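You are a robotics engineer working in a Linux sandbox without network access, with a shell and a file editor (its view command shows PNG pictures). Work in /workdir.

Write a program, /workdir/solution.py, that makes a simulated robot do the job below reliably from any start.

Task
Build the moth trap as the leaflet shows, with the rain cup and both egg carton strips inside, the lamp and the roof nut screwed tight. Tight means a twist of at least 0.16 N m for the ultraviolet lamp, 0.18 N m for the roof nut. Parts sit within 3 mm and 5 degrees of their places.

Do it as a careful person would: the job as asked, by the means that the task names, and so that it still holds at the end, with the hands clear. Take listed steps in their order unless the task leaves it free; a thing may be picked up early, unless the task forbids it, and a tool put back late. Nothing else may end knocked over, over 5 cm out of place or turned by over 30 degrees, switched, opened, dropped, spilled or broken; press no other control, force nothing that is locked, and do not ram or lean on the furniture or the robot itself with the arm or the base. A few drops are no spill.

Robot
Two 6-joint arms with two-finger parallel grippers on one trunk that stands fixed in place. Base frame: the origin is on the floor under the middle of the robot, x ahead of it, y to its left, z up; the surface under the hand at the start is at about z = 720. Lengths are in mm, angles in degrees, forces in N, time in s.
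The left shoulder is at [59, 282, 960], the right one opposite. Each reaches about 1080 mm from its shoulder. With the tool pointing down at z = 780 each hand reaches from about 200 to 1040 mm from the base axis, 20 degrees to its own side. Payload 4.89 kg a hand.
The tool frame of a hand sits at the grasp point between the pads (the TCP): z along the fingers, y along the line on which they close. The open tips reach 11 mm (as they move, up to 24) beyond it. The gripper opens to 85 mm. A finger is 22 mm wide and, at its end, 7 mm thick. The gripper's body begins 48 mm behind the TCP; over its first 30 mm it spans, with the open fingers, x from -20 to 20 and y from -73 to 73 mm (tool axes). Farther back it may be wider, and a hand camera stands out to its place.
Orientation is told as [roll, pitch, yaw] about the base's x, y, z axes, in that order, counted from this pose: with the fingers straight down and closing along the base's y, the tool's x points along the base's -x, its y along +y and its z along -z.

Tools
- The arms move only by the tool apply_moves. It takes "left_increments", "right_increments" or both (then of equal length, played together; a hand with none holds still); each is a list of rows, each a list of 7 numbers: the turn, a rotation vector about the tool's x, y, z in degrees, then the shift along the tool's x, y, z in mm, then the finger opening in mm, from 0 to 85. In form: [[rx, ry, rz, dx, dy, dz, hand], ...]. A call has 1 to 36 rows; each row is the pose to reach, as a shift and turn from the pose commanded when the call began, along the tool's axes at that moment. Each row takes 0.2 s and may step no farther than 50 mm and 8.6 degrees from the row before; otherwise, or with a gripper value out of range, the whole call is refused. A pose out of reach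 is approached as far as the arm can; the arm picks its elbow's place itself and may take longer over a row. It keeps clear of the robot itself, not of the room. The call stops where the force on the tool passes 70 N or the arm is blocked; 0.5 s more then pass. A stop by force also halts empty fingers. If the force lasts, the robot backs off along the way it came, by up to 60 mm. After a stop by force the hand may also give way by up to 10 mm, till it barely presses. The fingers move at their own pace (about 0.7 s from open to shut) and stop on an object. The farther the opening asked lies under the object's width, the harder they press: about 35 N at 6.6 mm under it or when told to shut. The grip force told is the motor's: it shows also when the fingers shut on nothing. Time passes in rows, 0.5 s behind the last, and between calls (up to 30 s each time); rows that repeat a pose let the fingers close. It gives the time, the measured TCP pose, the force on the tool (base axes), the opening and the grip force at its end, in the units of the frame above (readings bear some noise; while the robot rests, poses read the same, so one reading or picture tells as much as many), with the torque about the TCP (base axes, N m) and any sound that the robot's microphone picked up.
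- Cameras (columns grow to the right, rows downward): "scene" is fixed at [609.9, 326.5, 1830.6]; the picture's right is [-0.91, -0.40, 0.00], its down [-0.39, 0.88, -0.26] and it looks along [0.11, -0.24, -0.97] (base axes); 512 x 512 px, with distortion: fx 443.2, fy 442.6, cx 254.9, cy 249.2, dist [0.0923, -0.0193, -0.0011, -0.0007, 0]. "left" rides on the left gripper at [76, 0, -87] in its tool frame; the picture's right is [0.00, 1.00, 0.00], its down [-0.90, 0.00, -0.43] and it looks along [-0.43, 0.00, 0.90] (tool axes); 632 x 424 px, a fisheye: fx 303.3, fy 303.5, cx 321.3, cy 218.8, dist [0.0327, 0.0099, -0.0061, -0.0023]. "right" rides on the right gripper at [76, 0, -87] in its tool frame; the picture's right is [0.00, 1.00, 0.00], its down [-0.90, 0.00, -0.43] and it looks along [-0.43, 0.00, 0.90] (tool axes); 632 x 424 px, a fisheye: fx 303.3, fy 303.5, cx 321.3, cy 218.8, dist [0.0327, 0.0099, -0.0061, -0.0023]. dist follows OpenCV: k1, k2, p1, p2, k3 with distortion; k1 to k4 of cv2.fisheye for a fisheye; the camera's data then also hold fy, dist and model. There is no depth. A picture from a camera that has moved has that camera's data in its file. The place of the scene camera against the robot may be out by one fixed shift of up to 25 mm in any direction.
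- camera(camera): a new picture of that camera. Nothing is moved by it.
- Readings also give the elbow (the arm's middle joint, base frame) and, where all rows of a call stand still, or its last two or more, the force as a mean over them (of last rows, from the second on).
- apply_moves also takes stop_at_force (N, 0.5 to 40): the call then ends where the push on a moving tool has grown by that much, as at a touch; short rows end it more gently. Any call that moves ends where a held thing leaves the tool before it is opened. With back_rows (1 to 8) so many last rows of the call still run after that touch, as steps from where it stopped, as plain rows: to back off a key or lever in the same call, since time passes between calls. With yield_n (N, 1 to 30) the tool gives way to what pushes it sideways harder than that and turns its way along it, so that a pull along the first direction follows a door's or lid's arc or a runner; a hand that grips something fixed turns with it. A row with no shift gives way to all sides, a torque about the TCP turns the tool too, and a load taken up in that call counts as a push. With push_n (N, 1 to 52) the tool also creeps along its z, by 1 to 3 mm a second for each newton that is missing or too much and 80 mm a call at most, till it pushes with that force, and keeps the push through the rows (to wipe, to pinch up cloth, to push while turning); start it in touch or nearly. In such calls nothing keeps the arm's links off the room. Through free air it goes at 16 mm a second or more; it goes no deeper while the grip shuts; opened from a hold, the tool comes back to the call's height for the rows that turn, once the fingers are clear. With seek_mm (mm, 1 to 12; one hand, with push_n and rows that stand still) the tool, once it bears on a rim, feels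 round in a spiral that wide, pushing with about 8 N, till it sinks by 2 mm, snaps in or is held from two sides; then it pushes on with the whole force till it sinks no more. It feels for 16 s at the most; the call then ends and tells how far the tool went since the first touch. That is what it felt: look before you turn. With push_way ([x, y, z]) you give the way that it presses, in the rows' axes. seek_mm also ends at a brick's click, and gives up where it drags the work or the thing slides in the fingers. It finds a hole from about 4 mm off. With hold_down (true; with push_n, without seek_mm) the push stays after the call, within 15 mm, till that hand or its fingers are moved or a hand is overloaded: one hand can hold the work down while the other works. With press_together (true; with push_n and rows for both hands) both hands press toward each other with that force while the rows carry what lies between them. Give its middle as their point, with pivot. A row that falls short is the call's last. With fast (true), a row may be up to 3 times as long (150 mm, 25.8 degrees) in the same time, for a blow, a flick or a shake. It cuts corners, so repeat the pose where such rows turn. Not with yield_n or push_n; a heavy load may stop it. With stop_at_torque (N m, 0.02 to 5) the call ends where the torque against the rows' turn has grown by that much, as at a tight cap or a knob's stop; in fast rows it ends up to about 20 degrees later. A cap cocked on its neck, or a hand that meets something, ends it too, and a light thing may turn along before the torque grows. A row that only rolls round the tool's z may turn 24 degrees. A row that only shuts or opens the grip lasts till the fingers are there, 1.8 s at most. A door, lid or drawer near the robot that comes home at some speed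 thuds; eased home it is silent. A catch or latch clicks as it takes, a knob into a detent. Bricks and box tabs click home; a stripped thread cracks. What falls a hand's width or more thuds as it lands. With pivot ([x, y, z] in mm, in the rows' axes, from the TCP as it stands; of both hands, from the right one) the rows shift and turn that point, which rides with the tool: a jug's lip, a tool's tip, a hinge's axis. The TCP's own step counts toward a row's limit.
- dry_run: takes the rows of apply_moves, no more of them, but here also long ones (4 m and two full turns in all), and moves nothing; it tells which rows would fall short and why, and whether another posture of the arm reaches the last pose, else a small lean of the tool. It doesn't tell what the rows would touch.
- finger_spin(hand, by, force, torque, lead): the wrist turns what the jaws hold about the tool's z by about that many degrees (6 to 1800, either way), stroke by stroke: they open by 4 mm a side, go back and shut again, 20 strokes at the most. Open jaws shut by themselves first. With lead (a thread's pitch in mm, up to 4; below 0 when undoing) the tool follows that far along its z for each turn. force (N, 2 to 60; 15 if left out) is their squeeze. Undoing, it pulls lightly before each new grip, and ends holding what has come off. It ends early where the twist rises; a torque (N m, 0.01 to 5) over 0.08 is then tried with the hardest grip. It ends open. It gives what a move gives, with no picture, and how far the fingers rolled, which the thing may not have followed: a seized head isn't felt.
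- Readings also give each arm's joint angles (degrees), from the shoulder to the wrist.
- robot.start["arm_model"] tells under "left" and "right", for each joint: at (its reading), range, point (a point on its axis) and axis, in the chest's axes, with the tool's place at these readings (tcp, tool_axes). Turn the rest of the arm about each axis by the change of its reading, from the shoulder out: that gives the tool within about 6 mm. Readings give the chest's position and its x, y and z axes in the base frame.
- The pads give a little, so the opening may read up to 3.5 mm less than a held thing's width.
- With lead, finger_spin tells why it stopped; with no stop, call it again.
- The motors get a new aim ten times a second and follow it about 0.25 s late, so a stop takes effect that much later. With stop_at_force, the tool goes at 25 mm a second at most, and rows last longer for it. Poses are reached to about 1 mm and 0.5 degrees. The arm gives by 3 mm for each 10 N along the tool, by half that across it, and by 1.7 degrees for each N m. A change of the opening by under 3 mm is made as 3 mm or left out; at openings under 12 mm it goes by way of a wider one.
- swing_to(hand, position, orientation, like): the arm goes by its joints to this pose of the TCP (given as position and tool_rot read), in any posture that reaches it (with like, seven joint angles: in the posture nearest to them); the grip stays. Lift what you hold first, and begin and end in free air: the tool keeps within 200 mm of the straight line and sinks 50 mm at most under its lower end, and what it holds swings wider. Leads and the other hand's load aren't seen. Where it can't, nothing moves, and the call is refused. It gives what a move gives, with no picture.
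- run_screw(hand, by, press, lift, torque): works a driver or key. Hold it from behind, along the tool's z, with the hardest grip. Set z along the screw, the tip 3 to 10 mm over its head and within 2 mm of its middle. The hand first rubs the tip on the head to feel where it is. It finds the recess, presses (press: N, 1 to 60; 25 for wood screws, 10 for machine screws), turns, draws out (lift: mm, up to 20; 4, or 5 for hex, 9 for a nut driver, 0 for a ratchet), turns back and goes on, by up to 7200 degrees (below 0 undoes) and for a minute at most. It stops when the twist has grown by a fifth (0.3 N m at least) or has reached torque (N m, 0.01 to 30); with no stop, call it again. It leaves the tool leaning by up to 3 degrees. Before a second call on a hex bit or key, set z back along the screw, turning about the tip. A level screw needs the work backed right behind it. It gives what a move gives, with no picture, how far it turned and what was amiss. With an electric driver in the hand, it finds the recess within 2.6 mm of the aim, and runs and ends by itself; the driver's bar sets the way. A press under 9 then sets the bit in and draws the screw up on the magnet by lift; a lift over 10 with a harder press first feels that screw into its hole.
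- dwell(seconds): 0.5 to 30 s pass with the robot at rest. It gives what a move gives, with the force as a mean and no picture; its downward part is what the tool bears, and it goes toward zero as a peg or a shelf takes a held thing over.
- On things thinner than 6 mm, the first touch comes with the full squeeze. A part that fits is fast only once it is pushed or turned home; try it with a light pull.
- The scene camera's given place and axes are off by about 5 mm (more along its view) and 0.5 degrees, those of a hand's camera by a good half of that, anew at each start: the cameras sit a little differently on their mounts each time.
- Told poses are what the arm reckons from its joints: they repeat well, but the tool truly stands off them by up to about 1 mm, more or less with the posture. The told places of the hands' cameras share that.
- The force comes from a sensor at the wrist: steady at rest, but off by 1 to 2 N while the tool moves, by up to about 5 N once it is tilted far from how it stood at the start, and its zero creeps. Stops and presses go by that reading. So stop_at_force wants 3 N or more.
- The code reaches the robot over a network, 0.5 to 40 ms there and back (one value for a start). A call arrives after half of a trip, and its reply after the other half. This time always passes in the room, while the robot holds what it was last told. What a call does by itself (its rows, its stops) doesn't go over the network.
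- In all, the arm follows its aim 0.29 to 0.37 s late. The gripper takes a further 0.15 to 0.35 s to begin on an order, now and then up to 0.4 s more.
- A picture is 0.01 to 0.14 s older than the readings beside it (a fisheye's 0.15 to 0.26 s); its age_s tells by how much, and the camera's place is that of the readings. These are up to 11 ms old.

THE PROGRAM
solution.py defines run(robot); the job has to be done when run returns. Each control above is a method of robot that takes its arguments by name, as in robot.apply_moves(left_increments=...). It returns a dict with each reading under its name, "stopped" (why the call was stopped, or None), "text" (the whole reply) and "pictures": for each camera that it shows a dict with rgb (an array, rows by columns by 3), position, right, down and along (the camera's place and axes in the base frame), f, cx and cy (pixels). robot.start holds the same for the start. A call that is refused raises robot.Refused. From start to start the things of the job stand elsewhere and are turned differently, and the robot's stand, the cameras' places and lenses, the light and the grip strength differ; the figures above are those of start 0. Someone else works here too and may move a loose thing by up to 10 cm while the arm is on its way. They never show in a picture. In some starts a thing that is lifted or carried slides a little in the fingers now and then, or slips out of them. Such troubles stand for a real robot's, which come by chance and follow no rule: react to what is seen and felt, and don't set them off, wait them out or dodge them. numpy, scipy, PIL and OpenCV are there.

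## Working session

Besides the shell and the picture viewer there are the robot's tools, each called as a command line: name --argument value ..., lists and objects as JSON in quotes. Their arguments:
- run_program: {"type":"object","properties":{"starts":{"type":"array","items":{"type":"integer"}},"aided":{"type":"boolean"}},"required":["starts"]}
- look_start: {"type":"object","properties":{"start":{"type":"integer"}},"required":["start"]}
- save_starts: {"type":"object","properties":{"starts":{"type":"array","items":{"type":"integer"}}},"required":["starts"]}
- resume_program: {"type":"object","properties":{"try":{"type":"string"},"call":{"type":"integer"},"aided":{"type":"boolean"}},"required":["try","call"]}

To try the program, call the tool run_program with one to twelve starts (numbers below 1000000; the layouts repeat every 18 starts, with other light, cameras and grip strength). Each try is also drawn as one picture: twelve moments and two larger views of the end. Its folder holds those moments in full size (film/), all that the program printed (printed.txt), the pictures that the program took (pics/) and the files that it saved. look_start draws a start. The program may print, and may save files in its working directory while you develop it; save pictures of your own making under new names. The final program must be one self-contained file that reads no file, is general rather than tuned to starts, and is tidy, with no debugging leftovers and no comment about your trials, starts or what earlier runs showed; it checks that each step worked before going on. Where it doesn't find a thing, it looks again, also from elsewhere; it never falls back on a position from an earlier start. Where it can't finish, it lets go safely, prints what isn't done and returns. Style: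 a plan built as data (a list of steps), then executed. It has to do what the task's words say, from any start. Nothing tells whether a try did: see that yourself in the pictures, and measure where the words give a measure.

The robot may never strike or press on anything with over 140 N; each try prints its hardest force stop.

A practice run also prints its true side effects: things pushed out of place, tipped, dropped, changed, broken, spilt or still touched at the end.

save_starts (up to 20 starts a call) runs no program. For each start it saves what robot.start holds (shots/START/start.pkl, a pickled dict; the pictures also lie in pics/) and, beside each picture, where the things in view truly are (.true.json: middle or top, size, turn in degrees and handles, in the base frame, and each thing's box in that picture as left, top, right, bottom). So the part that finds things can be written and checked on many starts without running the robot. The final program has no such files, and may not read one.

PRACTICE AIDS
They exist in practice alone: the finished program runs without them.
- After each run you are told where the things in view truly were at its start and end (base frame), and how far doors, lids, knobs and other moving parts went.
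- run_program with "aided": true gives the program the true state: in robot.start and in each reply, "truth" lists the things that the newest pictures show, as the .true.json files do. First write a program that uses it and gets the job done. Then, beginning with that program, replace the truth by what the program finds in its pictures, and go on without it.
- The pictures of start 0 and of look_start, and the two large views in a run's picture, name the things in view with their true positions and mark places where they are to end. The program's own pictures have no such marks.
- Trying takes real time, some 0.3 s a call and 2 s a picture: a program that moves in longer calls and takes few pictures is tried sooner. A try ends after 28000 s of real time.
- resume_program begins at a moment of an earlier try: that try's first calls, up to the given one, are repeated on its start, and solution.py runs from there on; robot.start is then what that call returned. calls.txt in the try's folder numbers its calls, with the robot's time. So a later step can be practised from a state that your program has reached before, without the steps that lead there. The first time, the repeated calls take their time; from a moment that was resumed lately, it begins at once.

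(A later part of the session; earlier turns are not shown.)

```bash
cd /workdir && cat src/p6*.py src/p7*.py; cat src/p3*.py
```

```text
# ---------------------------------------------------------------- the steps of the job

def workable(bench, pose, reach):
    """Whether a tub at this pose is near enough to the shoulders of the arms that will bring these kinds of parts."""
    def distance(hand, place):
        return math.hypot(*(place[:2, 3] - hand.shoulder[:2]))
    return all(distance(min(bench.hands, key=lambda hand: distance(hand, part.pose)), pose) <= most
               for shape, most in reach.items() for part in bench.loose(shape))


def swept(tub, goal):
    """The tub at stations along its way to the goal."""
    way, swing = (goal - tub.pose)[:3, 3], wrap(yaw_of(goal) - yaw_of(tub.pose))
    return [Part(TUB, shift(*(share * way)) @ tub.pose @ turn(z=share * swing)) for share in (0.25, 0.5, 0.75, 1)]


def building_spot(bench, tub, reach):
    """A workable spot for the tub, with the least to be cleared away; and what that is."""
    others = [part for part in bench.besides(tub) if not part.fitted]
    patches = [footprint(part.shape.half, part.pose) for part in others]
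    points, firsts = np.vstack(patches), np.cumsum([0] + [len(patch) for patch in patches[:-1]])
    penalty = np.array([{RACK: 1e6, VANE: 1e6, LAMP: 1e6, LID: 300, ROOF: 140}.get(part.shape, 100) for part in others])
    least, best = 1e6, None
    for x, y, swing in lattice((685, 880), (-235, 170), (-45, 45), spacing=15):
        goal = upright(x, y, tub.pose[2, 3], yaw_of(tub.pose) + swing)
        if not workable(bench, goal, reach) or bench.on_table(footprint(TUB.half, goal)).min() < 15:
            continue
        distances = [level_distance(TUB.half, carried(inverse(station.pose), points)) for station in swept(tub, goal)]
        room = np.minimum.reduceat(np.min(distances, axis=0), firsts)
        final_room = np.minimum.reduceat(distances[-1], firsts)
        blocked = (room < 6) | (final_room < 14)
        cost = penalty @ blocked + 0.15 * apart(goal, tub.pose) + 0.25 * abs(swing) - final_room[~blocked].min(initial=40)
        if cost < least:
            least, best = cost, (goal, [part for part, block in zip(others, blocked) if block])
    if not best:
        raise Trouble('there is no room for the tub within reach')
    return best


def draw_tub_near(bench, reach):
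    """Slides the tub to where the arms can work on it, clearing its way first."""
    tub = bench.find(TUB) if not bench.fitted(TUB) else bench.fitted(TUB)[0]
    tub.fitted = True
    for _ in range(3):
        if workable(bench, shift(-3) @ tub.pose, reach):
            return
        goal, in_the_way = building_spot(bench, tub, reach)
        for part in in_the_way:
            set_aside(bench, part, swept(tub, goal))
        hand = take(bench, tub, grips(TUB.grip, (0,)), Goal([goal]))
        if not hand:
            raise Trouble('the tub cannot be gripped')
        start = tub.pose
        goal, in_the_way = building_spot(bench, tub, reach)
        if not in_the_way:
            hand.move(goal @ inverse(hand.grasp), 5, stop_at_force=20)
        end = standing(tub.pose, start[2, 3])
        let_go(hand, tub)
        tub.pose = start
        bench.shift_part(tub, end)
    raise Trouble('the tub does not come within reach')


def find_fences(bench):
    """Looks into the tub to tell which way its fences run."""
    tub = bench.fitted(TUB)[0]
    hand = min(bench.hands, key=lambda hand: hand.posture(tool_pose(*tub.pose[:3, 3], 0))[0])
    hand.opening, views = 85, []
    for yaw in (20, -60):
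        bench.travel(hand, hand.drawn_in(tool_pose(*tub.pose[:2, 3], bench.table + 150, yaw * hand.sign)))
        views.append(hand.look())
        bench.follow(views[-1], tub)
    ways = [fit(views, FENCES, tub.pose @ turn(z=yaw), STANDING * [0.01, 0.01, 1, 1, 1, 0.01], 2.5) for yaw in (0, 90)]
    tub.pose = tub.pose @ turn(z=90 * (ways[1].support > ways[0].support))


@dataclass
class Seat:
    """A place in the trap."""
    shape: Shape                # the kind of part that goes there
    base: Shape                 # the part that takes it
    pose: np.ndarray            # in that part's frame
    socket: Socket
    headroom: float             # how far over this pose the part is clear of the trap
    reach: dict                 # what draw_tub_near must see to first
    blind: bool = False         # the part hides the base from the hand that holds it
    pitch: float = 0            # of its thread
    twist: float = 0            # in N m, to which it is tightened


def goal_of(bench, seat):
    return Goal(likenesses(seat.shape, bench.fitted(seat.base)[0].pose @ seat.pose), seat.headroom)


def measure_base(bench, hand, seat, tool):
    """Measures the base from two sides, with the hand turned as at this pose at the seat."""
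    base = bench.fitted(seat.base)[0]
    tool = inverse(base.pose) @ tool
    high = bench.look_down_on(hand, base, shift(z=seat.headroom + 50 * seat.blind) @ base.pose @ tool)
    if bench.follow(high, base) > 15:
        raise Trouble(f'the {base.shape.name} has been moved')
    bench.travel(hand, shift(z=seat.headroom) @ base.pose @ tool)
    if not seat.blind:
        hand.sink(shift(z=seat.socket.rim + seat.socket.slack + 8) @ base.pose @ tool)
    if not bench.refine([high, bench.look(hand)], base):
        raise Lost(base, 'is not where it was')


def check_trap_stays(bench, hand, tool):
    """Looks past a wide load at the side of the trap, which must be where it was measured."""
    part = (bench.fitted(LID) or bench.fitted(TUB))[0]
    found = fit([bench.look_down_on(hand, part, tool, 190)], part.shape, part.pose, NEAR, 5, bench.besides(part))
    if found.expected > 25 and found.support < 0.4:
        raise Lost(part, 'is not where it was')


def fetch(bench, seat):
    """Picks up a part for the seat; gives the hand."""
    part = bench.find(seat.shape)
    options = grips(part.grip, (0, -8, 8, -16, 16) if seat.shape in (CUP, LID, ROOF) else (0,))
    if not choose_grip(bench, part, options, goal_of(bench, seat)) and part.shape is not VANE:
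        set_aside(bench, part)
    choice = choose_grip(bench, part, options, goal_of(bench, seat))
    if not choice:
        raise Trouble(f'the {part.shape.name} cannot be gripped')
    hand, grip = choice
    if seat.blind:
        hand.opening = 85
        measure_base(bench, hand, seat, best_pose(bench, hand, part, inverse(grip), goal_of(bench, seat))[1] @ grip)
    if not take(bench, part, options, goal_of(bench, seat), [hand]):
        raise Trouble(f'the {part.shape.name} has moved out of reach')
    lift(hand, 30)
    return hand


def line_up(bench, hand, seat):
    """Holds the load over the seat; gives the pose that it is to end in."""
    base = bench.fitted(seat.base)[0]
    least, home = best_pose(bench, hand, hand.load, hand.grasp, goal_of(bench, seat))
    if least == math.inf:
        raise Trouble(f'the {hand.load.shape.name} cannot be brought to its place')
    place, tool = inverse(base.pose) @ home, home @ inverse(hand.grasp)
    if seat.blind:
        check_trap_stays(bench, hand, shift(z=seat.headroom) @ tool)
        bench.travel(hand, shift(z=seat.socket.rim + 16) @ tool)
        bench.look(hand)
    else:
        measure_base(bench, hand, seat, tool)
    return base.pose @ place


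def screw_home(hand, seat):
    """Starts the thread under a light push, then spins the part until the wrist feels the twist."""
    part, start, hand.load = hand.load, hand.pose, None
    length = 360 * seat.socket.inside / seat.pitch
    for _ in range(3):
        for _ in range(5):
            hand.play([hand.pose @ turn(z=angle) for angle in (8, 16, 24, 24)], push_n=6)
        rolled, tight = 120, False
        while rolled < length + 360 and not tight:
            text = hand.call('finger_spin', hand=hand.side, by=1080, force=20, torque=seat.twist, lead=seat.pitch)['text']
            rolled += max([90] + [abs(float(angle)) for angle in re.findall(r'rolled: (-?\d+(?:\.\d+)?)', text)[:1]])
            tight = 'rose' in text
        if tight and rolled > 0.4 * length:
            return
        if tight:                   # it has jammed askew
            hand.call('finger_spin', hand=hand.side, by=-rolled, force=40, lead=-seat.pitch)
        hand.set_opening(part.grip.opening)
        hand.go(start)
        hand.set_opening(part.grip.width - part.grip.squeeze)
    hand.load = part
    raise Trouble(f'the {part.shape.name} does not come tight')


def confirm(bench, hand, part):
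    """Checks in pictures that the part, which was felt to go home, sits there now that the hand has let go."""
    views, hand.opening = [hand.look()], 85
    guesses = [turn(*tip) for tip in [(0, 0)] + ring(2, 4)] + [shift(*aside, 3) for aside in ring(5, 4)]
    for height, aside, limit in ((60, 70 * (part.shape is VANE), 3), (0, 110, 6)):
        views.append(bench.look_down_on(hand, part, shift(z=height) @ hand.pose, aside))
        found = max((fit(views, part.shape, part.pose @ guess, LOOSE, 3.5, bench.besides(part)) for guess in guesses),
                    key=lambda f: f.score)
        x, y, z = Part(part.shape, found.pose).middle - part.middle
        in_place = math.hypot(x, y, max(z, 0)) < limit and tilt_of(found.pose) < limit + 1     # it cannot be under its seat
        if in_place and found.good:
            return
    if not in_place or found.support < part.shape.proof - 0.15:
        part.fitted, part.fallen = False, True
        raise Lost(part, 'does not sit in its place')


def install(bench, seat):
    """Fetches a part, fits it into its seat and checks that it sits there."""
    draw_tub_near(bench, seat.reach)
    hand = fetch(bench, seat)
    part, home = hand.load, line_up(bench, hand, seat)
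    feel_in(hand, seat.socket, home)
    if seat.pitch:
        screw_home(hand, seat)
    let_go(hand, part)
    part.pose, part.fitted = home, True
    if not seat.pitch:
        confirm(bench, hand, part)


# ---------------------------------------------------------------- the plan

ATTEMPTS = 9


def make_plan():
    """The steps of the job in the leaflet's order: what is done, the function that does it, and its arguments."""
    within = {CUP: 880, STRIP: 845}
    on_top = {LID: 860, LAMP: 850, VANE: 785, ROOF: 866, NUT: 866}
    cup = Seat(CUP, TUB, shift(z=4), Socket(16, force=8), 90, within)
    strips = [Seat(STRIP, TUB, shift(0, y, 4), Socket(5, inside=2.5), 90, within) for y in (50, -50)]
    lid = Seat(LID, TUB, shift(z=48), Socket(15, inside=2.5, force=38, feel=False), 45, on_top, blind=True)
    lamp = Seat(LAMP, LID, shift(z=44), Socket(12, inside=10.5), 45, {}, pitch=3, twist=0.24)
    vanes = [Seat(VANE, LID, turn(z=angle) @ shift(51.5, 0, 30), Socket(16, force=13, slack=21, thin=True), 160, {})
             for angle in (0, 90, 180, 270)]
    roof = Seat(ROOF, LAMP, shift(z=92), Socket(30), 45, {}, blind=True)
    nut = Seat(NUT, ROOF, shift(z=20), Socket(10, inside=8.5), 30, {}, pitch=1, twist=0.26)
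    return [
        ('find the parts', Bench.survey),
        ('bring the tub within reach', draw_tub_near, within),
        ('find its fences', find_fences),
        ('set the rain cup on its peg', install, cup),
        *[(f'lay egg carton strip {number} in its fence', install, seat) for number, seat in enumerate(strips, 1)],
        ('press the funnel lid on', install, lid),
        ('screw the lamp in tight', install, lamp),
        *[(f'stand vane {number} in its slot', install, seat) for number, seat in enumerate(vanes, 1)],
        ('put the roof on', install, roof),
        ('screw the roof nut on tight', install, nut),
    ]


def empty_hand(bench, hand):
    """Takes the hand up from wherever it was stopped, and puts down what it holds."""
    if hand.grip_force > 4 and (not hand.load or hand.load.shape is TUB):
        hand.load = None
        hand.set_opening(min(85, hand.gap + 10))
    height = bench.clear_level(hand, hand.pose[None, :3, 3]) - hand.pose[2, 3]
    if height > 0:
        hand.rise(height, 10)
    if hand.load:
        put_down(bench, hand, resting_place(bench, hand.load))


def recover(bench):
    """After trouble: empties the hands and looks for what is lost."""
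    for hand in bench.hands:
        empty_hand(bench, hand)
    for part in [part for part in bench.parts if part.lost]:
        retrieve(bench, part)


def withdraw(bench):
    """Takes both hands, empty, clear of the work."""
    for hand in bench.hands:
        empty_hand(bench, hand)
        hand.opening = 85
        bench.cruise(hand, tool_pose(480, 500 * hand.sign, 1050, 0))


def unload(bench):
    """Takes what a hand holds back to where it came from, lowers it until it touches and lets it go."""
    for hand in [hand for hand in bench.hands if hand.load]:
        bench.travel(hand, shift(z=30) @ hand.source)
        hand.move(shift(z=-8) @ hand.source, 2, stop_at_force=4)
        let_go(hand, hand.load)


def carry_out(bench, step, remedy):
    """Does one step, trying again after the remedy if there is trouble; tells whether it was done."""
    words, action, *arguments = step
    for attempt in range(ATTEMPTS):
        try:
            if attempt:
                remedy(bench)
            action(bench, *arguments)
            return True
        except (Trouble, ValueError, IndexError) as trouble:
            print(f'{words}: {trouble}')
    return False


def run(robot):
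    bench, plan = Bench(robot), make_plan()
    while plan and carry_out(bench, plan[0], recover):
        plan.pop(0)
    last = ('take the hands clear', withdraw)
    if not carry_out(bench, last, unload):
        plan.append(last)
    print('Not done: ' + '; '.join(step[0] for step in plan) if plan else 'The moth trap is built.')


# ---------------------------------------------------------------- moving

MOST_STRETCH, MOST_ROLL = 808, 165  # what is asked at most of an arm's two long links, and of its wrist
MOST_LEAN, MOST_ROWS = 58, 36       # of the tool; of a call


class Hand:
    """One arm with its gripper and camera."""

    def __init__(self, robot, side):
        self.robot, self.side = robot, side
        self.sign = 1 if side == 'left' else -1
        self.shoulder = np.array([60.0, 420.0 * self.sign, 960.0])     # on the axis of its first joint
        self.lens = Lens()
        self.load = None            # the part that it holds
        self.grasp = None           # that part's pose in the tool frame
        self.grasp_seen = None      # and the pose that its edges show there
        self.source = None          # the tool's pose at which that part is where it came from
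        self.opening = 85.0         # the opening last asked for
        self.read(robot.start)

    def read(self, reply):
        roll, pitch, yaw = reply[self.side + '_tool_rot']
        self.pose = upright(*reply[self.side + '_position'], yaw) @ turn(y=pitch) @ turn(x=roll) @ TOOL_DOWN
        self.gap = reply[self.side + '_finger_gap']
        self.grip_force = reply[self.side + '_finger_force']
        self.force = np.array(reply[self.side + '_force'])
        self.torque = np.array(reply[self.side + '_torque'])
        self.stopped = reply.get('stopped')
        if self.load:
            self.load.pose = self.pose @ self.grasp

    def call(self, control, **arguments):
        try:
            reply = getattr(self.robot, control)(**arguments)
        except self.robot.Refused as refusal:
            raise Trouble(f'the robot refused {control}: {refusal}') from refusal
        self.read(reply)
        if self.load and (self.grip_force < 4 or self.gap < 0.4 * self.load.grip.width):
            part, self.load = self.load, None
            part.fallen = True
            raise Lost(part, 'slipped out of the fingers')
        return reply

    def note_load(self, part, tool, seen):
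        self.load, self.source = part, tool
        self.grasp, self.grasp_seen = inverse(tool) @ part.pose, inverse(tool) @ seen

    def note_slide(self, drop):
        """Notes that the load hangs so much lower in the fingers than it did."""
        slide = inverse(self.pose) @ shift(z=-drop) @ self.pose
        self.grasp, self.grasp_seen = slide @ self.grasp, slide @ self.grasp_seen
        self.source = shift(z=drop) @ self.source
        self.load.pose = self.pose @ self.grasp

    def wrist(self, pose):
        """The wrist's three joints at this pose of the tool, from the tool inwards."""
        along = pose[:3, 2]
        first = pose[:3, 3] - 242 * along
        x, y, _ = first - self.shoulder
        heading = math.atan2(y, x) + self.sign * math.asin(min(1, 138 / math.hypot(x, y)))
        sideways = np.array([-math.sin(heading), math.cos(heading), 0])
        ahead = np.cross(along, sideways)
        second = first - 100 * ahead / np.linalg.norm(ahead)
        return first, second, second + 138 * self.sign * sideways

    def posture(self, pose):
        """How far the arm is stretched and the wrist is rolled at this pose of the tool."""
        first, second, third = self.wrist(pose)
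        roll = math.atan2(np.cross(first - second, pose[:3, 0]) @ pose[:3, 2], (second - first) @ pose[:3, 0])
        return np.linalg.norm(third - self.shoulder), math.degrees(roll)

    def underside(self, pose):
        """Points under the wrist and the forearm at this pose of the tool."""
        first, second, third = self.wrist(pose)
        span = np.linalg.norm(third - self.shoulder)
        elbow = (third + self.shoulder) / 2 + [0, 0, math.sqrt(max(0, 410 ** 2 - span ** 2 / 4))]
        line = np.vstack([np.linspace(a, b, count) for a, b, count in ((first, second, 3), (second, third, 4), (third, elbow, 10))])
        return (line[:, None] + lattice((-36, 36), (-36, 36), (-42, -42), spacing=36)).reshape(-1, 3)

    def reaches(self, pose, spare=0):
        stretch, roll = self.posture(pose)
        return stretch <= MOST_STRETCH - spare and abs(roll) <= MOST_ROLL - spare

    def drawn_in(self, pose, most=MOST_STRETCH):
        """The pose, shifted level towards the shoulder as far as the arm needs."""
        way = (self.shoulder - pose[:3, 3]) * [1, 1, 0]
        for _ in range(100):
            if self.posture(pose)[0] <= most:
                break
            pose = shift(*(4 * way / np.linalg.norm(way))) @ pose
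        return pose

    def path(self, target, step):
        """Poses on the way to the target: straight as far as the arm reaches, and turning as the wrist allows."""
        start = self.pose
        (stretch, roll), (last_stretch, last_roll) = self.posture(start), self.posture(target)
        (twist, tip), (last_twist, last_tip) = twist_and_tip(start), twist_and_tip(target)
        swing = last_roll - roll + wrap(last_twist - twist - last_roll + roll)
        way = (target - start)[:3, 3]

        def pose_at(share):
            attitude = turn(*(tip + share * (last_tip - tip))) @ tool_pose(0, 0, 0, twist + share * swing)
            return self.drawn_in(shift(*(start[:3, 3] + share * way)) @ attitude, max(MOST_STRETCH, stretch, last_stretch) + 2)
        count = max(1, math.ceil(np.linalg.norm(way) / step), math.ceil((abs(swing) + np.linalg.norm(last_tip - tip)) / 8))
        for count in range(count, 4 * count, 2):
            poses = [pose_at(share) for share in np.arange(count + 1) / count]
            if np.linalg.norm(np.diff(np.array(poses)[:, :3, 3], axis=0), axis=1).max() < 49:
                break
        return poses[1:]

    def play(self, poses, **options):
        """Runs through the poses in one call."""
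        steps = [six_of(inverse(self.pose) @ pose) for pose in poses]
        rows = [[*map(float, step[3:]), *map(float, step[:3]), float(self.opening)] for step in steps]
        return self.call('apply_moves', **{self.side + '_increments': rows}, **options)

    def move(self, target, step=45.0, **options):
        """Goes straight to the target; tells whether it went all the way."""
        for _ in range(8):
            poses = self.path(target, step)
            self.play((poses + [target])[:MOST_ROWS], **options)
            if self.stopped or len(poses) < MOST_ROWS:
                break
        return not self.stopped

    def go(self, target, step=45.0, **options):
        """Goes straight to the target, which must lie in free air."""
        for _ in range(2):
            if not self.move(target, step, **options):
                raise Trouble(f'the {self.side} arm was stopped: {self.stopped}')
            if np.linalg.norm((self.pose - target)[:3, 3]) < 4:
                return
        raise Trouble(f'the {self.side} arm fell short of its aim')

    def sink(self, target):
        """Goes down to a target among things, slowly enough to stop at a touch."""
        self.go(target, 10, stop_at_force=12)

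    def rise(self, height, step=30.0):
        self.go(self.drawn_in(shift(z=height) @ self.pose), step)

    def set_opening(self, opening):
        self.opening = opening
        self.play([self.pose] * 2)

    def look(self):
        picture = self.robot.camera(camera=self.side)['pictures'][self.side]
        return View(picture, self.lens, self.pose, self.gap)
```

```bash
cd /workdir && cat src/p2*.py
```

```text
# ---------------------------------------------------------------- seeing

TABLE_GUESS = 720.0
FIELD = (450, 1200, -700, 800)      # the stretch of the base frame that is searched: x0, x1, y0, y1
CELL = 2.5                          # mm a pixel in the maps of the table
# How far a pose may deviate in a fit: along x, y and z, and about them.
MOUNTING = np.array([3, 3, 3, 0.25, 0.25, 0.25])        # a camera from its told place
POSTURE = np.array([0.3, 0.3, 0.3, 0.03, 0.03, 0.03])   # a tool from its told pose
STANDING = np.array([30, 30, 0.1, 0.05, 0.05, 30])      # a part on a known level
UPRIGHT = np.array([30, 30, 0.6, 0.02, 0.02, 30])       # one that is seen from two sides, which tell its level
SLID = np.array([0.02, 0.02, 8, 0.02, 0.02, 0.02])      # one that may have slid down between the pads
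NEAR = np.array([1, 1, 0.1, 0.05, 0.05, 1])             # one that should be where it was
LOOSE = np.array([6, 6, 6, 6, 6, 6.0])                  # one that may sit askew


class Lens:
    """What is known about a hand's camera: how it truly sits, and how the table looks in it."""

    def __init__(self):
        self.error = np.zeros(6)
        self.table_colour = None
        self.mounts = []

    @property
    def mount(self):
        """The told pose of the camera in the tool frame, as a mean over all pictures."""
        return self.mounts[0] @ nudge(np.mean([six_of(inverse(self.mounts[0]) @ m) for m in self.mounts], axis=0))


def four_corners(hull):
    """Those four points of a convex polygon that keep most of its area."""
    while len(hull) > 4:
        before, after = np.roll(hull, 1, axis=0) - hull, np.roll(hull, -1, axis=0) - hull
        hull = np.delete(hull, np.abs(before[:, 0] * after[:, 1] - before[:, 1] * after[:, 0]).argmin(), axis=0)
    return hull


class View:
    """A picture from a hand's camera."""

    def __init__(self, picture, lens, tool, gap):
        self.rgb = np.asarray(picture['rgb'], np.float32)
        self.focal = np.array([picture['f'], picture['fy']])
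        self.centre = np.array([picture['cx'], picture['cy']])
        self.dist, self.lens, self.gap = picture['dist'], lens, gap
        told = shift(*picture['position'])
        told[:3, :3] = Rotation.from_matrix(np.c_[picture['right'], picture['down'], picture['along']]).as_matrix()
        lens.mounts.append(inverse(tool) @ told)
        self.tool = tool @ nudge(six_of(inverse(tool) @ told @ inverse(lens.mount)) / 2)
        self.told = self.tool @ lens.mount
        self.held = None            # the part that the hand held, as it was then
        self._classes = None

    @property
    def pose(self):
        return self.told @ nudge(self.lens.error)

    def pixels(self, local):
        """Where points, given in the camera's frame, lie in the picture."""
        radius = np.hypot(local[:, 0], local[:, 1]) + 1e-12
        angle = np.arctan2(radius, local[:, 2])
        bent = angle * np.polyval(np.r_[self.dist[::-1], 1], np.minimum(angle, 1.3) ** 2)
        return local[:, :2] * (bent / radius)[:, None] * self.focal + self.centre

    def project(self, points):
        return self.pixels(carried(inverse(self.pose), points))

    def shows(self, points, gripper=True):
        """Which points lie in the picture, clear of the gripper and its load."""
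        uv = self.project(points)
        inside = (uv > 6).all(1) & (uv < np.array(self.rgb.shape[1::-1]) - 7).all(1)
        inside &= np.linalg.norm((uv - self.centre) / self.focal, axis=1) < 1.05
        if gripper:
            inside &= ~hidden(self.pose[:3, 3], points, self.tool, gripper_solids(self.gap))
        if self.held:
            inside &= ~hidden(self.pose[:3, 3], points, self.held.pose, self.held.shape.solids)
        return inside

    def tones(self):
        """Warmth and greenness of each pixel."""
        log = np.log(cv2.GaussianBlur(self.rgb, (0, 0), 1.0) + 4)
        return np.dstack([log[..., 0] - log[..., 2], log[..., 1] - (log[..., 0] + log[..., 2]) / 2])

    def colour(self, name):
        """A mask of the pixels that have this colour, judged against the table's."""
        if self._classes is None:
            warm, green = np.moveaxis(self.tones() - self.lens.table_colour, 2, 0)
            self._classes = {
                'wood': (np.abs(warm) < 0.14) & (np.abs(green) < 0.06),
                'grey': (warm < -0.11) & (np.abs(green + 0.03) < 0.08),
                'green': (warm < -0.1) & (green > 0.07),
                'yellow': (warm > 0.3) & (green > 0.1),
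                'red': (warm > 0.1) & (green < -0.16),
                'purple': (warm < -0.2) & (green < -0.16)}
        return self._classes[name].astype(np.float32)

    def from_above(self, z, area, colour, cell=CELL):
        """Two maps of the level z (rows along x, columns along y): what is in view, and what has the colour."""
        step = 4 * cell
        x, y = np.arange(area[0] + step / 2, area[1], step), np.arange(area[2] + step / 2, area[3], step)
        points = np.c_[np.repeat(x, len(y)), np.tile(y, len(x)), np.full(len(x) * len(y), z)]
        coarse = np.c_[self.project(points), self.shows(points)].reshape(len(x), len(y), 3).astype(np.float32)
        u, v, seen = cv2.split(cv2.resize(coarse, None, fx=4, fy=4, interpolation=cv2.INTER_LINEAR))
        seen = (seen > 0.9).astype(np.float32)
        return seen, seen * cv2.remap(self.colour(colour), u, v, cv2.INTER_LINEAR)

    def even_patches(self):
        """The corners, as x / z and y / z in the camera's frame, of four-cornered patches of even shade."""
        log = np.log(cv2.GaussianBlur(self.rgb, (0, 0), 1.4) + 12)
        slope = np.linalg.norm(np.dstack(np.gradient(log, axis=(0, 1))), axis=2)
        matrix = np.r_[np.c_[np.diag(self.focal), self.centre], [[0, 0, 1]]]
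        for limit in (0.012, 0.02, 0.035, 0.06):
            even = cv2.morphologyEx(np.uint8(slope < limit), cv2.MORPH_OPEN, np.ones((5, 5), np.uint8))
            for contour in cv2.findContours(even, cv2.RETR_LIST, cv2.CHAIN_APPROX_NONE)[0]:
                if 300 < -cv2.contourArea(contour, True) < 40000:
                    outline = cv2.fisheye.undistortPoints(np.float32(contour), matrix, np.array(self.dist))
                    quad = four_corners(cv2.convexHull(outline)[:, 0])
                    area = cv2.contourArea(outline)
                    if len(quad) == 4 and 0.8 < area / cv2.contourArea(quad) < 1.25:
                        area += 2.5 * cv2.arcLength(quad, True) / self.focal[0]     # the edges are blurred into it
                        yield quad.mean(0) + (quad - quad.mean(0)) * math.sqrt(area / cv2.contourArea(quad))

    def edges_near(self, edges, pose, span):
        """For each edge sample: the best picture edge within span pixels, its normal and its strength."""
        points = carried(pose, edges[:, :3])
        uv = self.project(points)
        tangent = self.project(points + 0.1 * edges[:, 3:6] @ pose[:3, :3].T) - uv
        tangent /= np.linalg.norm(tangent, axis=1, keepdims=True) + 1e-12
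        normal = np.c_[-tangent[:, 1], tangent[:, 0]]
        outward = self.project(points + 0.1 * edges[:, 6:9] @ pose[:3, :3].T) - uv
        normal *= np.where((outward * normal).sum(1) < 0, -1, 1)[:, None]
        steps = np.arange(-span - 3, span + 3.01, 0.5)
        profile = 0
        for side in (-1.5, -0.5, 0.5, 1.5):
            at = (uv[:, None] + steps[None, :, None] * normal[:, None] + side * tangent[:, None]).astype(np.float32)
            profile = profile + cv2.remap(self.rgb, at[..., 0], at[..., 1], cv2.INTER_LINEAR) / 4
        slope = np.linalg.norm(gaussian_filter1d(profile, 1.4, axis=1, order=1), axis=2)
        log_slope = gaussian_filter1d(np.log(profile + 12), 1.4, axis=1, order=1)
        strength = np.einsum('nsc,nkc->nsk', -log_slope, CUES[edges[:, 9].astype(int)]).max(2)
        peak = (slope >= np.roll(slope, 1, 1)) & (slope >= np.roll(slope, -1, 1)) & (np.abs(steps) <= span)
        strength = np.where(peak, strength, 0)
        rows = np.arange(len(edges))
        best = (np.sqrt(np.maximum(strength, 0)) * np.exp(-0.7 * (steps / span) ** 2)).argmax(1).clip(1, len(steps) - 2)
        before, top, after = slope[rows, best - 1], slope[rows, best], slope[rows, best + 1]
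        offset = steps[best] + (0.25 * (before - after) / np.minimum(before - 2 * top + after, -1e-6)).clip(-0.3, 0.3)
        return uv + offset[:, None] * normal, normal, strength[rows, best]


@dataclass
class Match:
    """The edge samples of one part that were paired with edges in one picture."""
    view: View
    points: np.ndarray
    found: np.ndarray
    normals: np.ndarray
    expected: int

    def misses(self, pose):
        """Pixels by which the samples miss their edges, for this pose of the part in the camera's frame."""
        return ((self.view.pixels(carried(pose, self.points)) - self.found) * self.normals).sum(1)

    def slopes(self, pose_at):
        """Misses, and how they change with the six numbers that pose_at takes."""
        base = self.misses(pose_at(np.zeros(6)))
        return base, np.stack([(self.misses(pose_at(0.01 * e)) - base) / 0.01 for e in np.eye(6)], 1)


def match(view, shape, pose, span, others=()):
    """Pairs the edges of a part, as far as they are in view, with those in the picture."""
    eye = view.pose[:3, 3]
    edges = shape.edges(carried(inverse(pose), eye))
    points = carried(pose, edges[:, :3])
    seen = view.shows(points, shape is not PADS) & ~hidden(eye, points, pose, shape.solids)
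    for other in others:
        if seen.any():
            seen &= ~hidden(eye, points, other.pose, other.shape.solids)
    edges = edges[seen]
    if not len(edges):
        return Match(view, edges[:, :3], edges[:, :2], edges[:, :2], 0)
    found, normals, strength = view.edges_near(edges, pose, span)
    clear = strength > 0.006
    return Match(view, edges[clear, :3], found[clear], normals[clear], len(edges))


def robust_step(misses, slopes, scale, prior, offset, trust=1.0):
    """One Gauss-Newton step that discounts outliers."""
    step = np.zeros(len(prior))
    for _ in range(6):
        weight = trust / (1 + ((misses + slopes @ step) / scale) ** 2) ** 2
        information = slopes.T @ (slopes * weight[:, None]) + np.diag(prior ** -2.0)
        step = -np.linalg.solve(information, slopes.T @ (weight * misses) + offset / prior ** 2)
    return step


@dataclass
class Fit:
    shape: Shape
    pose: np.ndarray
    expected: int               # edge samples in view
    count: int                  # those of them that were found where they belong

    @property
    def support(self):
        return self.count / max(1, self.expected)

    @property
    def good(self):
        return self.support > self.shape.proof and self.count >= 16

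    @property
    def score(self):
        return self.support * math.sqrt(self.count)


def fit(views, shape, guess, freedom=STANDING, span=8, others=()):
    """The pose near the guess at which the part's edges lie on those in the pictures."""
    offset = np.zeros(6)
    for width in [w for w in (24, 16, 12, 8, 8, 5, 5, 3.5) if w <= span] + [2.5, 2.5]:
        matches = [match(view, shape, guess @ nudge(offset), width, others) for view in views]
        terms = [m.slopes(lambda d, m=m: inverse(m.view.pose) @ guess @ nudge(offset + d)) for m in matches]
        misses, slopes = np.concatenate([t[0] for t in terms]), np.vstack([t[1] for t in terms])
        step = robust_step(misses, slopes, width / 2, freedom, offset)
        offset = offset + step
    count = int((np.abs(misses + slopes @ step) < 1.0).sum())
    return Fit(shape, guess @ nudge(offset), sum(m.expected for m in matches), count)


def outline_mask(shape, yaw, margin, size):
    """The part's outline from above, widened by a margin, on a map of size by size pixels."""
    x, y = (np.indices((size, size)) - size // 2) * CELL
    return (level_distance(shape.half, np.dstack([x, y]) @ turn(z=yaw)[:2, :2]) <= margin).astype(np.float32)


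def candidates(views, shape, z, area, count, others):
    """Upright poses with the foot at z where the colours suggest such a part, best first."""
    x, y = np.arange(area[0] + CELL / 2, area[1], CELL), np.arange(area[2] + CELL / 2, area[3], CELL)
    weights, filled = 0, 0
    for view in views:
        seen, coloured = np.min([view.from_above(z + level, area, shape.colour) for level in shape.levels], axis=0)
        eye = view.pose[:3, 3]
        weight = ((1 + ((x[:, None] - eye[0]) ** 2 + (y - eye[1]) ** 2) / (eye[2] - z) ** 2) ** -2).astype(np.float32)
        weights, filled = weights + weight * seen, filled + weight * coloured
    filled = filled / np.maximum(weights, 1e-9)
    empty = (weights > 0) - filled
    size = 2 * int((np.linalg.norm(shape.half) + 24) / CELL) + 1
    yaws = np.arange(0, shape.period, 6.0) if shape.period else [0.0]
    scores = []
    for yaw in yaws:
        core = outline_mask(shape, yaw, 1.0, size)
        ring = outline_mask(shape, yaw, 18, size) - outline_mask(shape, yaw, 6, size)
        inside, around = [cv2.filter2D(m, -1, k / k.sum(), borderType=cv2.BORDER_CONSTANT)
                          for m, k in ((filled, core), (empty, ring))]
        scores.append(inside * around ** 3)
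    best, which = np.max(scores, 0), np.argmax(scores, 0)
    for other in others:
        if not other.fitted or (other.shape is TUB and z < other.pose[2, 3] + 15):
            best[np.hypot(x[:, None] - other.pose[0, 3], y - other.pose[1, 3]) < max(min(other.shape.half), 16) + 6] = 0
    poses = []
    while len(poses) < count and best.max() > 0.06:
        i, j = np.unravel_index(best.argmax(), best.shape)
        poses.append(upright(x[i], y[j], z, yaws[which[i, j]]))
        best[np.hypot(x[:, None] - x[i], y - y[j]) < max(22, 0.8 * max(shape.half))] = 0
    return poses


def share_in_view(view, shape, pose):
    return view.shows(carried(pose, shape.edges(carried(inverse(pose), view.pose[:3, 3]))[:, :3])).mean()


def best_views(views, shape, pose, count):
    """Those views that show the part whole and from near."""
    return sorted(views, key=lambda v: -share_in_view(v, shape, pose) ** 2 / np.linalg.norm((v.pose - pose)[:3, 3]))[:count]


def detect(views, shape, z, area=FIELD, count=1, others=()):
    """Fits of up to count such parts that stand with their feet at z, best first."""
    fits = []
    for guess in candidates(views, shape, z, area, 2 * count + 2, others):
        chosen = best_views(views, shape, guess, 3)
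        tries = [fit(chosen, shape, guess @ shift(*offset), STANDING, 8, others)
                 for offset in ((0, 0), (-7, 0), (7, 0), (0, -7), (0, 7))]
        found = max(tries, key=lambda f: f.support)
        if found.good and apart(found.pose, guess) < 18 and max(share_in_view(v, shape, guess) for v in chosen) > 0.6:
            fits.append(found)
    kept = [other for other in others if other.shape is shape]
    known = len(kept)
    for found in sorted(fits, key=lambda f: -f.score):
        if all(level_distance(shape.half, (inverse(k.pose) @ found.pose)[:3, 3]) > 10 for k in kept):
            kept.append(found)
    return kept[known:known + count]


class Backdrop:
    """A picture cast onto the table's level: 1 where it shows an unknown thing of a part's colour,
    -1 where it shows something else, and 0 where it cannot tell."""
    CELL = 1.25

    def __init__(self, view, shape, table, area, others, bare):
        seen, coloured = view.from_above(table, area, shape.colour, self.CELL)
        self.eye, self.corner = view.pose[:3, 3], np.array([area[0], area[2], table]) + [self.CELL / 2, self.CELL / 2, 0]
        cells = np.indices(seen[::2, ::2].shape).reshape(2, -1).T * 2 * self.CELL
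        points = self.corner + np.c_[cells, np.zeros(len(cells))]
        known = np.any([hidden(self.eye, points, o.pose, grown(o.shape.solids, 2)) for o in others], axis=0)
        plain = ~known & (bare(points) | (shape.colour != 'grey'))
        plain = cv2.resize(plain.reshape(seen[::2, ::2].shape).astype(np.float32), seen.shape[::-1])
        self.map = coloured * (plain if shape.colour == 'grey' else 1) - (seen - coloured) * plain

    def spots(self, size, count):
        """Places on the table where the picture shows most of such a thing, each with how much."""
        heat = cv2.GaussianBlur(self.map.clip(0, 1), (0, 0), size / self.CELL)
        for _ in range(count):
            i, j = np.unravel_index(heat.argmax(), heat.shape)
            yield heat[i, j], self.corner + [i * self.CELL, j * self.CELL, 0]
            cv2.circle(heat, (int(j), int(i)), int(3 * size / self.CELL), 0, -1)

    def cast(self, points, z):
        """Where the lines of sight through the points meet this level."""
        return self.eye + (points - self.eye) * ((self.eye[2] - z) / (self.eye[2] - points[..., 2:]))

    def covered(self, points):
        """The sum of the map over the outline of these points."""
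        cells = (self.cast(points, self.corner[2]) - self.corner)[:, :2] / self.CELL
        low = np.maximum(cells.min(0).astype(int), 0)
        patch = self.map[low[0]:max(0, int(cells[:, 0].max()) + 2), low[1]:max(0, int(cells[:, 1].max()) + 2)]
        if not patch.size:
            return 0.0
        outline = cv2.convexHull((16 * (cells - low)[:, ::-1]).astype(np.int32))
        return float((patch * cv2.fillConvexPoly(np.zeros(patch.shape, np.uint8), outline, 1, cv2.LINE_4, 4)).sum())


def poses_by_outline(backdrops, shape, table):
    """Poses, in any attitude, in which the part's outline covers what the backdrops show, best first."""
    random = np.random.default_rng(0)
    hull = corners(shape.coloured or shape.solids)
    middle = (hull.max(0) + hull.min(0)) / 2
    hull, whole = hull - middle, corners(shape.solids) - middle

    def rated(pose):
        pose[2, 3] += max(0, table - carried(pose, whole)[:, 2].min())
        return sum(backdrop.covered(carried(pose, hull)) for backdrop in backdrops), pose

    size = np.ptp(hull, axis=0).mean() / 3
    spots = sorted([(*spot, backdrop) for backdrop in backdrops for spot in backdrop.spots(size, 2)], key=lambda s: -s[0])
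    results = []
    for _, spot, backdrop in [spot for spot in spots if spot[0] > 0.12][:4]:
        tries = []
        for attitude in Rotation.random(250, random).as_matrix():
            pose, z = np.eye(4), table - (whole @ attitude[2]).min() + max(0, random.uniform(-60, 60))
            pose[:3, :3], pose[:3, 3] = attitude, backdrop.cast(spot, z)
            tries.append(rated(pose))
        for best in sorted(tries, key=lambda t: -t[0])[:4]:
            for spread in np.geomspace(1, 0.1, 260):
                change = random.normal(size=6) * spread * [size, size, size, 25, 25, 25] * (random.random(6) < 0.5)
                best = max(best, rated(best[1] @ nudge(change)), key=lambda t: t[0])
            results.append(best)
    return [pose @ shift(*-middle) for _, pose in sorted(results, key=lambda t: -t[0])]


def detect_fallen(views, shape, table, area, others, bare):
    """Fits of a part that may lie in any attitude; bare tells which points are over the table."""
    if shape is VANE:
        return detect_vanes(views, table, others, bare)
    backdrops = [Backdrop(view, shape, table, area, others, bare) for view in views]
    hull = corners(shape.coloured or shape.solids)
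    middle = (hull.max(0) + hull.min(0)) / 2
    turns = {STRIP: [turn(x=angle) for angle in range(0, 360, 90)],
             LID: [turn(x=flip) @ turn(z=spin) for flip in (0, 180) for spin in range(0, 90, 15)]}.get(shape, [turn(), turn(x=180)])
    least = 0.25 * np.prod(np.sort(np.ptp(hull, axis=0))[1:]) / Backdrop.CELL ** 2
    fits = []
    for pose, other_way in product(poses_by_outline(backdrops, shape, table)[:8], turns):
        guess = pose @ shift(*middle) @ other_way @ shift(*-middle)
        if guess[2, 2] > 0 or shape is not LID:
            rough = fit(views, shape, guess, 2 * LOOSE, 8, others)
            if rough.support > 0.3 and sum(b.covered(carried(rough.pose, hull)) for b in backdrops) > least * len(views):
                fits.append(fit(views, shape, rough.pose, LOOSE, 5, others))
    return [found for found in fits if found.good and found.count > 60
            and Part(shape, found.pose).bottom > table - 6 and bare(Part(shape, found.pose).middle)]


def poses_by_face(views):
    """Poses in which a vane's face would show as one of the even patches in the views."""
    face = np.array([[-1, 0, 0], [1, 0, 0], [1, 0, 1], [-1, 0, 1]]) * [VANE.half[0], 0, VANE.height]
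    for view in views:
        for quad in [np.roll(quad, first, axis=0) for quad in view.even_patches() for first in (0, 1)]:
            _, spins, places, misses = cv2.solvePnPGeneric(face, quad, np.eye(3), None, flags=cv2.SOLVEPNP_IPPE)
            for spin, place, miss in zip(spins, places, misses):
                if miss * view.focal[0] < 5:
                    yield view.pose @ nudge(np.r_[place[:, 0], np.degrees(spin[:, 0])])


def detect_vanes(views, table, others, bare):
    """Fits of a vane that may lie in any attitude."""
    def possible(pose, leeway):
        vane, face = Part(VANE, pose), carried(pose, lattice((-28, 28), (0, 0), (0, 96), spacing=12))
        borne = vane.bottom < table + leeway or room_around(face - [0, 0, leeway], others) < leeway
        return (borne and vane.bottom > table - leeway and bare(vane.middle)
                and all(np.linalg.norm(vane.middle - other.middle) > 14 for other in others if other.shape is VANE))
    rough = [fit(views, VANE, guess, 2 * LOOSE, 12, others) for guess in poses_by_face(views) if possible(guess, 25)]
    fits = [fit(views, VANE, found.pose, LOOSE, 5, others) for found in rough if found.support > 0.45]
    return [found for found in fits if found.support > 0.78 and found.count > 120 and possible(found.pose, 4)]


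def learn_table_colour(views):
    """The commonest warm tone at the table's level is the table's."""
    x, y = np.meshgrid(np.arange(620, 1050, 8.0), np.arange(-450, 550, 8.0))
    points = np.c_[x.ravel(), y.ravel(), np.full(x.size, TABLE_GUESS)]
    tones = []
    for view in views:
        u, v = view.project(points)[view.shows(points)].round().astype(int).T
        tones.append(view.tones()[v, u])
    tones = np.vstack(tones)
    tone = np.median(tones[tones[:, 0] > np.percentile(tones[:, 0], 35)], axis=0)
    views[0].lens.table_colour = np.median(tones[np.abs(tones[:, 0] - tone[0]) < 0.06], axis=0)


def find_pads(views):
    """A first measure of how one hand's camera sits, from where it shows the open finger pads."""
    lens, prior = views[0].lens, MOUNTING * [1, 1, 1, 0.1, 0.1, 0.1]
    tries = []
    for start in ((0, 0, 0), (0, -4, 0), (0, 4, 0), (-4, 0, 0), (4, 0, 0), (0, 0, -6), (0, 0, 6)):
        lens.error = np.r_[start, 0, 0, 0].astype(float)
        for width in (16, 12, 8, 5, 3.5, 2.5):
            terms = [match(view, PADS, view.tool, width).slopes(
                lambda d, view=view: inverse(view.told @ nudge(lens.error + d)) @ view.tool) for view in views]
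            misses, slopes = np.concatenate([t[0] for t in terms]), np.vstack([t[1] for t in terms])
            lens.error = lens.error + robust_step(misses, slopes, width / 2, prior, lens.error)
        tries.append(((np.abs(misses) < 0.7).sum(), lens.error))
    lens.error = max(tries, key=lambda t: t[0])[1]


def calibrate(views, parts, table):
    """Works out how one hand's camera sits, from its finger pads and from parts that it saw from
    several sides.  Gives the height of the table."""
    lens = views[0].lens
    feet = [upright(*p.pose[:2, 3], table + p.shape.stands, yaw_of(p.pose)) for p in parts]
    prior = np.r_[MOUNTING, np.tile(POSTURE, len(views)), np.tile(STANDING, len(parts)), 3]
    state = np.zeros(len(prior))
    blocks = state[:-1].reshape(-1, 6)      # the camera, each view's posture, each part; then the table
    blocks[0] = lens.error
    for width in (5, 3.5, 2.5, 2, 2):
        rows = []
        for i, view in enumerate(views, 1):
            pads = match(view, PADS, view.tool, width)
            miss, slope = pads.slopes(lambda d: inverse(view.told @ nudge(blocks[0] + d)) @ view.tool)
            rows.append(np.c_[miss, np.ones(len(miss)), slope, np.zeros((len(miss), len(state) - 6))])
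            for j, (part, foot) in enumerate(zip(parts, feet), 1 + len(views)):
                def seen(camera=0.0, posture=0.0, place=0.0):
                    eye = view.tool @ nudge(blocks[i] + posture) @ inverse(view.tool) @ view.told @ nudge(blocks[0] + camera)
                    return inverse(eye) @ shift(z=state[-1]) @ foot @ nudge(blocks[j] + place)
                pairs = match(view, part.shape, view.pose @ seen(), width, [p for p in parts if p is not part])
                if len(pairs.points) >= 12:
                    slope = np.zeros((len(pairs.points), len(blocks), 6))
                    for k, name in ((0, 'camera'), (i, 'posture'), (j, 'place')):
                        miss, slope[:, k] = pairs.slopes(lambda d: seen(**{name: d}))
                    rows.append(np.c_[miss, np.full(len(miss), 0.3), slope.reshape(len(miss), -1), slope[:, j, 2]])
        rows = np.vstack(rows)
        state += robust_step(rows[:, 0], rows[:, 2:], width / 2, prior, state, rows[:, 1])
        lens.error = blocks[0].copy()
    return table + state[-1]
```

```bash
cd /workdir && cat replay.py; cat sx.py; cat dev_hooks.py | head -80; cat body_lay.py; cat mk.sh; ls runs/054_start80 runs/054_start88 | head -60
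```

```text
# views and a bench from a try of the final build, with the lens of a logged try of the same start
import glob, json, os, pickle, cv2
os.makedirs('/tmp/w', exist_ok=True); os.chdir('/tmp/w')
exec(open('/workdir/solution.py').read())
class R:
    start = {f'{s}_{k}': v for s, y in (('left', 500), ('right', -500)) for k, v in dict(tool_rot=[0, 0, 0], position=[480, y, 1020], finger_gap=85, finger_force=0, force=[0, 0, 0], torque=[0, 0, 0]).items()}
def bench_of(state):
    b = Bench(R); restore(b, state); return b
def view_of(b, run, call, gap=85):
    d = '/workdir/runs/' + run
    calls = [int(l.split()[0]) for l in open(d + '/calls.txt') if l.split()[-1] == 'camera']
    f = dict(zip(calls, sorted(f for f in glob.glob(d + '/pics/*.png') if '/000_' not in f)))[call]
    p = json.load(open(f[:-3] + 'json')); p['rgb'] = cv2.imread(f)[:, :, ::-1]
    lens = b.hands['right' in f].lens
    told = shift(*p['position']); told[:3, :3] = Rotation.from_matrix(np.c_[p['right'], p['down'], p['along']]).as_matrix()
    v = View(p, lens, told @ inverse(lens.mount), gap); v.name = str(call); return v
# sx.py scale cols dir:num ...
from vis import *
from dev import tile
import sys
fs=[glob.glob(f'runs/{a.split(":")[0]}/{int(a.split(":")[1]):03d}[lr].pkl')[0] for a in sys.argv[3:]]
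tile([overlay(load(f),[],scale=float(sys.argv[1])) for f in fs],int(sys.argv[2]),'v/m.png')


# ================================================================ development only
import pickle, time, os, sys
np.set_printoptions(precision=2, suppress=True, linewidth=200)
LOG = open('log.txt', 'w'); CALLS = [0]
def log(*a):
    LOG.write(' '.join(str(x) for x in a) + '\n'); LOG.flush()
_call = Hand.call
def _logged(self, control, **kw):
    CALLS[0] += 1
    short = {k: (f'{len(v)}r {np.round(v[-1], 1).tolist()}' if k.endswith('increments') else v) for k, v in kw.items()}
    try: return _call(self, control, **kw)
    finally: _report(self, control, short, self.last)
_read = Hand.read
def _rd(self, reply):
    self.last = reply; _read(self, reply)
Hand.read = _rd
def _report(self, control, short, r):
    std = ('time_s', 'left_', 'right_', 'chest')
    extra = [l for l in r['text'].split('\n') if l and not l.startswith(std) and 'joints allow' not in l]
    log(f'#{CALLS[0]} t{r["time_s"]:.0f} {control[:6]} {short} -> p{self.pose[:3,3]} rot{np.array(r[self.side+"_tool_rot"])} F{self.force} T{self.torque} gap{self.gap} gf{r[self.side+"_finger_force"]}', '; '.join(extra))
Hand.call = _logged
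_vinit = View.__init__
def _view(self, picture, lens, tool, gap):
    _vinit(self, picture, lens, tool, gap); self.picture = picture
View.__init__ = _view
def _looked(self):
    CALLS[0] += 1
    r = self.robot.camera(camera=self.side); self.truth = r.get('truth')
    v = View(r['pictures'][self.side], self.lens, self.pose, self.gap); v.name = f'{CALLS[0]:03d}{self.side[0]}'
    pickle.dump(dict(truth=self.truth, picture=v.picture, tool=self.pose, gap=self.gap, side=self.side, error=self.lens.error, mount=self.lens.mount, table_colour=self.lens.table_colour), open(v.name + '.pkl', 'wb'))
    log(f'#{CALLS[0]} look {v.name}')
    return v
Hand.look = _looked

_fit = fit
def fit(views, shape, guess, freedom=STANDING, span=8, others=()):
    f = _fit(views, shape, guess, freedom, span, others)
    who = sys._getframe(1).f_code.co_name
    if who not in ('<genexpr>', '<listcomp>', 'look', 'detect', 'detect_fallen', 'detect_vanes'):
        log(f'     fit {who[:6]}{len(views)} {shape.name.split()[-1]} s{f.support:.2f}/{f.count} at {f.pose[:3,3].round(1)} yaw {yaw_of(f.pose):.1f} d{six_of(inverse(guess) @ f.pose).round(1)}')
        FITS.append((views[-1].name, shape.name, f.pose)); pickle.dump(FITS, open('fits.pkl', 'wb'))
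    return f
_slide = Hand.note_slide
def _slid(self, drop):
    log('! slid', round(drop, 1)); _slide(self, drop)
Hand.note_slide = _slid
_lower = lower
def lower(hand, home, force):
    r = _lower(hand, home, force); log('   left', force, six_of(inverse(home) @ hand.load.pose).round(1), 'F', hand.force, 'T', hand.torque, bool(hand.stopped)); return r
def tell(hand, *names):
    log('! truth', [(t['name'].split()[-1], t['centre'], t['yaw'], t['tilt']) for t in getattr(hand, 'truth', None) or [] if any(t['name'].endswith(n) for n in names)])
FITS = []; BENCH = []
_binit = Bench.__init__
def _bi(self, robot):
    _binit(self, robot); BENCH.append(self)
Bench.__init__ = _bi
SHAPES = {s.name: s for s in (TUB, LID, STRIP, CUP, NUT, ROOF, LAMP, VANE, RACK)}
def save(b, name):
    st = dict(calls=CALLS[0], table=b.table, room=b.table_room, parts=[(p.shape.name, p.pose, p.fitted, p.lost, p.fallen, p.origin) for p in b.parts],
              hands=[(h.lens.error, h.lens.table_colour, h.lens.mount if h.lens.mounts else None, h.opening, b.parts.index(h.load) if h.load else None, (h.grasp, h.grasp_seen)) for h in b.hands])
    pickle.dump(st, open(f'state_{CALLS[0]}.pkl', 'wb')); log('=====', name, 'state', CALLS[0])
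def restore(b, path):
    st = pickle.load(open(path, 'rb')); b.table, b.table_room = st['table'], st['room']; CALLS[0] = st['calls']
    b.parts = [Part(SHAPES[n], *r) for n, *r in st['parts']]
    for h, (e, c, m, o, l, g) in zip(b.hands, st['hands']):
        h.lens.error, h.lens.table_colour, h.lens.mounts, h.opening, h.load, (h.grasp, h.grasp_seen) = e, c, [m] * 20, o, None if l is None else b.parts[l], g
_print = print; SAID = []
def print(*a):
    import traceback
    if sys.exc_info()[0] and not issubclass(sys.exc_info()[0], Trouble): log(traceback.format_exc())
    SAID.append(a)
    if SAID.count(a) < 3: _print(*a)
    log('!', *a); save(BENCH[0], 'trouble')

_install = install
def install(b, seat):
    _install(b, seat); save(b, seat.shape.name)


RNG, DONE = [], set()
def rng(b):
    if not RNG: RNG.append(np.random.default_rng(int(abs(b.hands[0].lens.error).sum() * 1e5)))
    return RNG[0]
_pick = pick_up_fallen
def pick_up_fallen(b, hand, part, grip, views):
    kind = {id(BY_ANY_CONE): 'cone', id(PINCHED): 'PINCH', id(CROSSWISE): 'cross'}.get(id(part.grip))
    rel = inverse(b.fitted(TUB)[0].pose) @ part.pose
    log('! pick', kind, round(tilt_of(part.pose @ grip)), 'foot', rel[:3, 3].round(), 'axis', rel[:3, 2].round(2))
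    _pick(b, hand, part, grip, views)
_line_up = line_up
def line_up(b, hand, seat):
    if seat.shape is STRIP and id(seat) not in DONE:
        DONE.add(id(seat)); r = rng(b)
        home = best_pose(b, hand, hand.load, hand.grasp, goal_of(b, seat))[1]
        pose = home @ shift(r.uniform(-6, 6), r.uniform(-10, 10), 78) @ turn(x=r.choice([-1, 1]) * r.uniform(30, 48)) @ shift(z=-20)
        b.travel(hand, hand.drawn_in(shift(z=25) @ pose @ inverse(hand.grasp)))
        hand.move(hand.drawn_in(pose @ inverse(hand.grasp)), 5, stop_at_force=6)
        log('! DROP'); hand.set_opening(hand.gap + 6); hand.set_opening(0)
    return _line_up(b, hand, seat)
_shut = shut_on
def shut_on(b, hand, part, grip):
    s = rng(b).choice([5, 8, 12, 15, 18]) if part.shape is VANE and id(part) not in DONE else 0
    DONE.add(id(part))
    if s: hand.rise(s, 3)
    _shut(b, hand, part, grip)
    if s: log('! fake', s); hand.note_slide(-s)
#!/bin/bash
cd /workdir; cat src/p*.py dev_hooks.py ${1:-/dev/null} dev_tail.py > solution.py; python -m py_compile solution.py
runs/054_start80:
003l.pkl
006l.pkl
008l.pkl
012l.pkl
016r.pkl
019r.pkl
021r.pkl
023r.pkl
028l.pkl
031l.pkl
035l.pkl
041l.pkl
043l.pkl
048r.pkl
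051r.pkl
055r.pkl
059r.pkl
062r.pkl
067r.pkl
070r.pkl
073r.pkl
076r.pkl
080r.pkl
092l.pkl
094l.pkl
096l.pkl
099l.pkl
110l.pkl
116l.pkl
118l.pkl
120l.pkl
123l.pkl
126l.pkl
128l.pkl
130l.pkl
132l.pkl
134l.pkl
136l.pkl
139l.pkl
calls.txt
film
film.png
fits.pkl
log.txt
pics
printed.txt
solution.py
state_120.pkl
state_123.pkl
state_130.pkl
state_136.pkl
state_139.pkl
state_143.pkl
state_70.pkl
state_86.pkl
state_96.pkl

runs/054_start88:
003l.pkl
```

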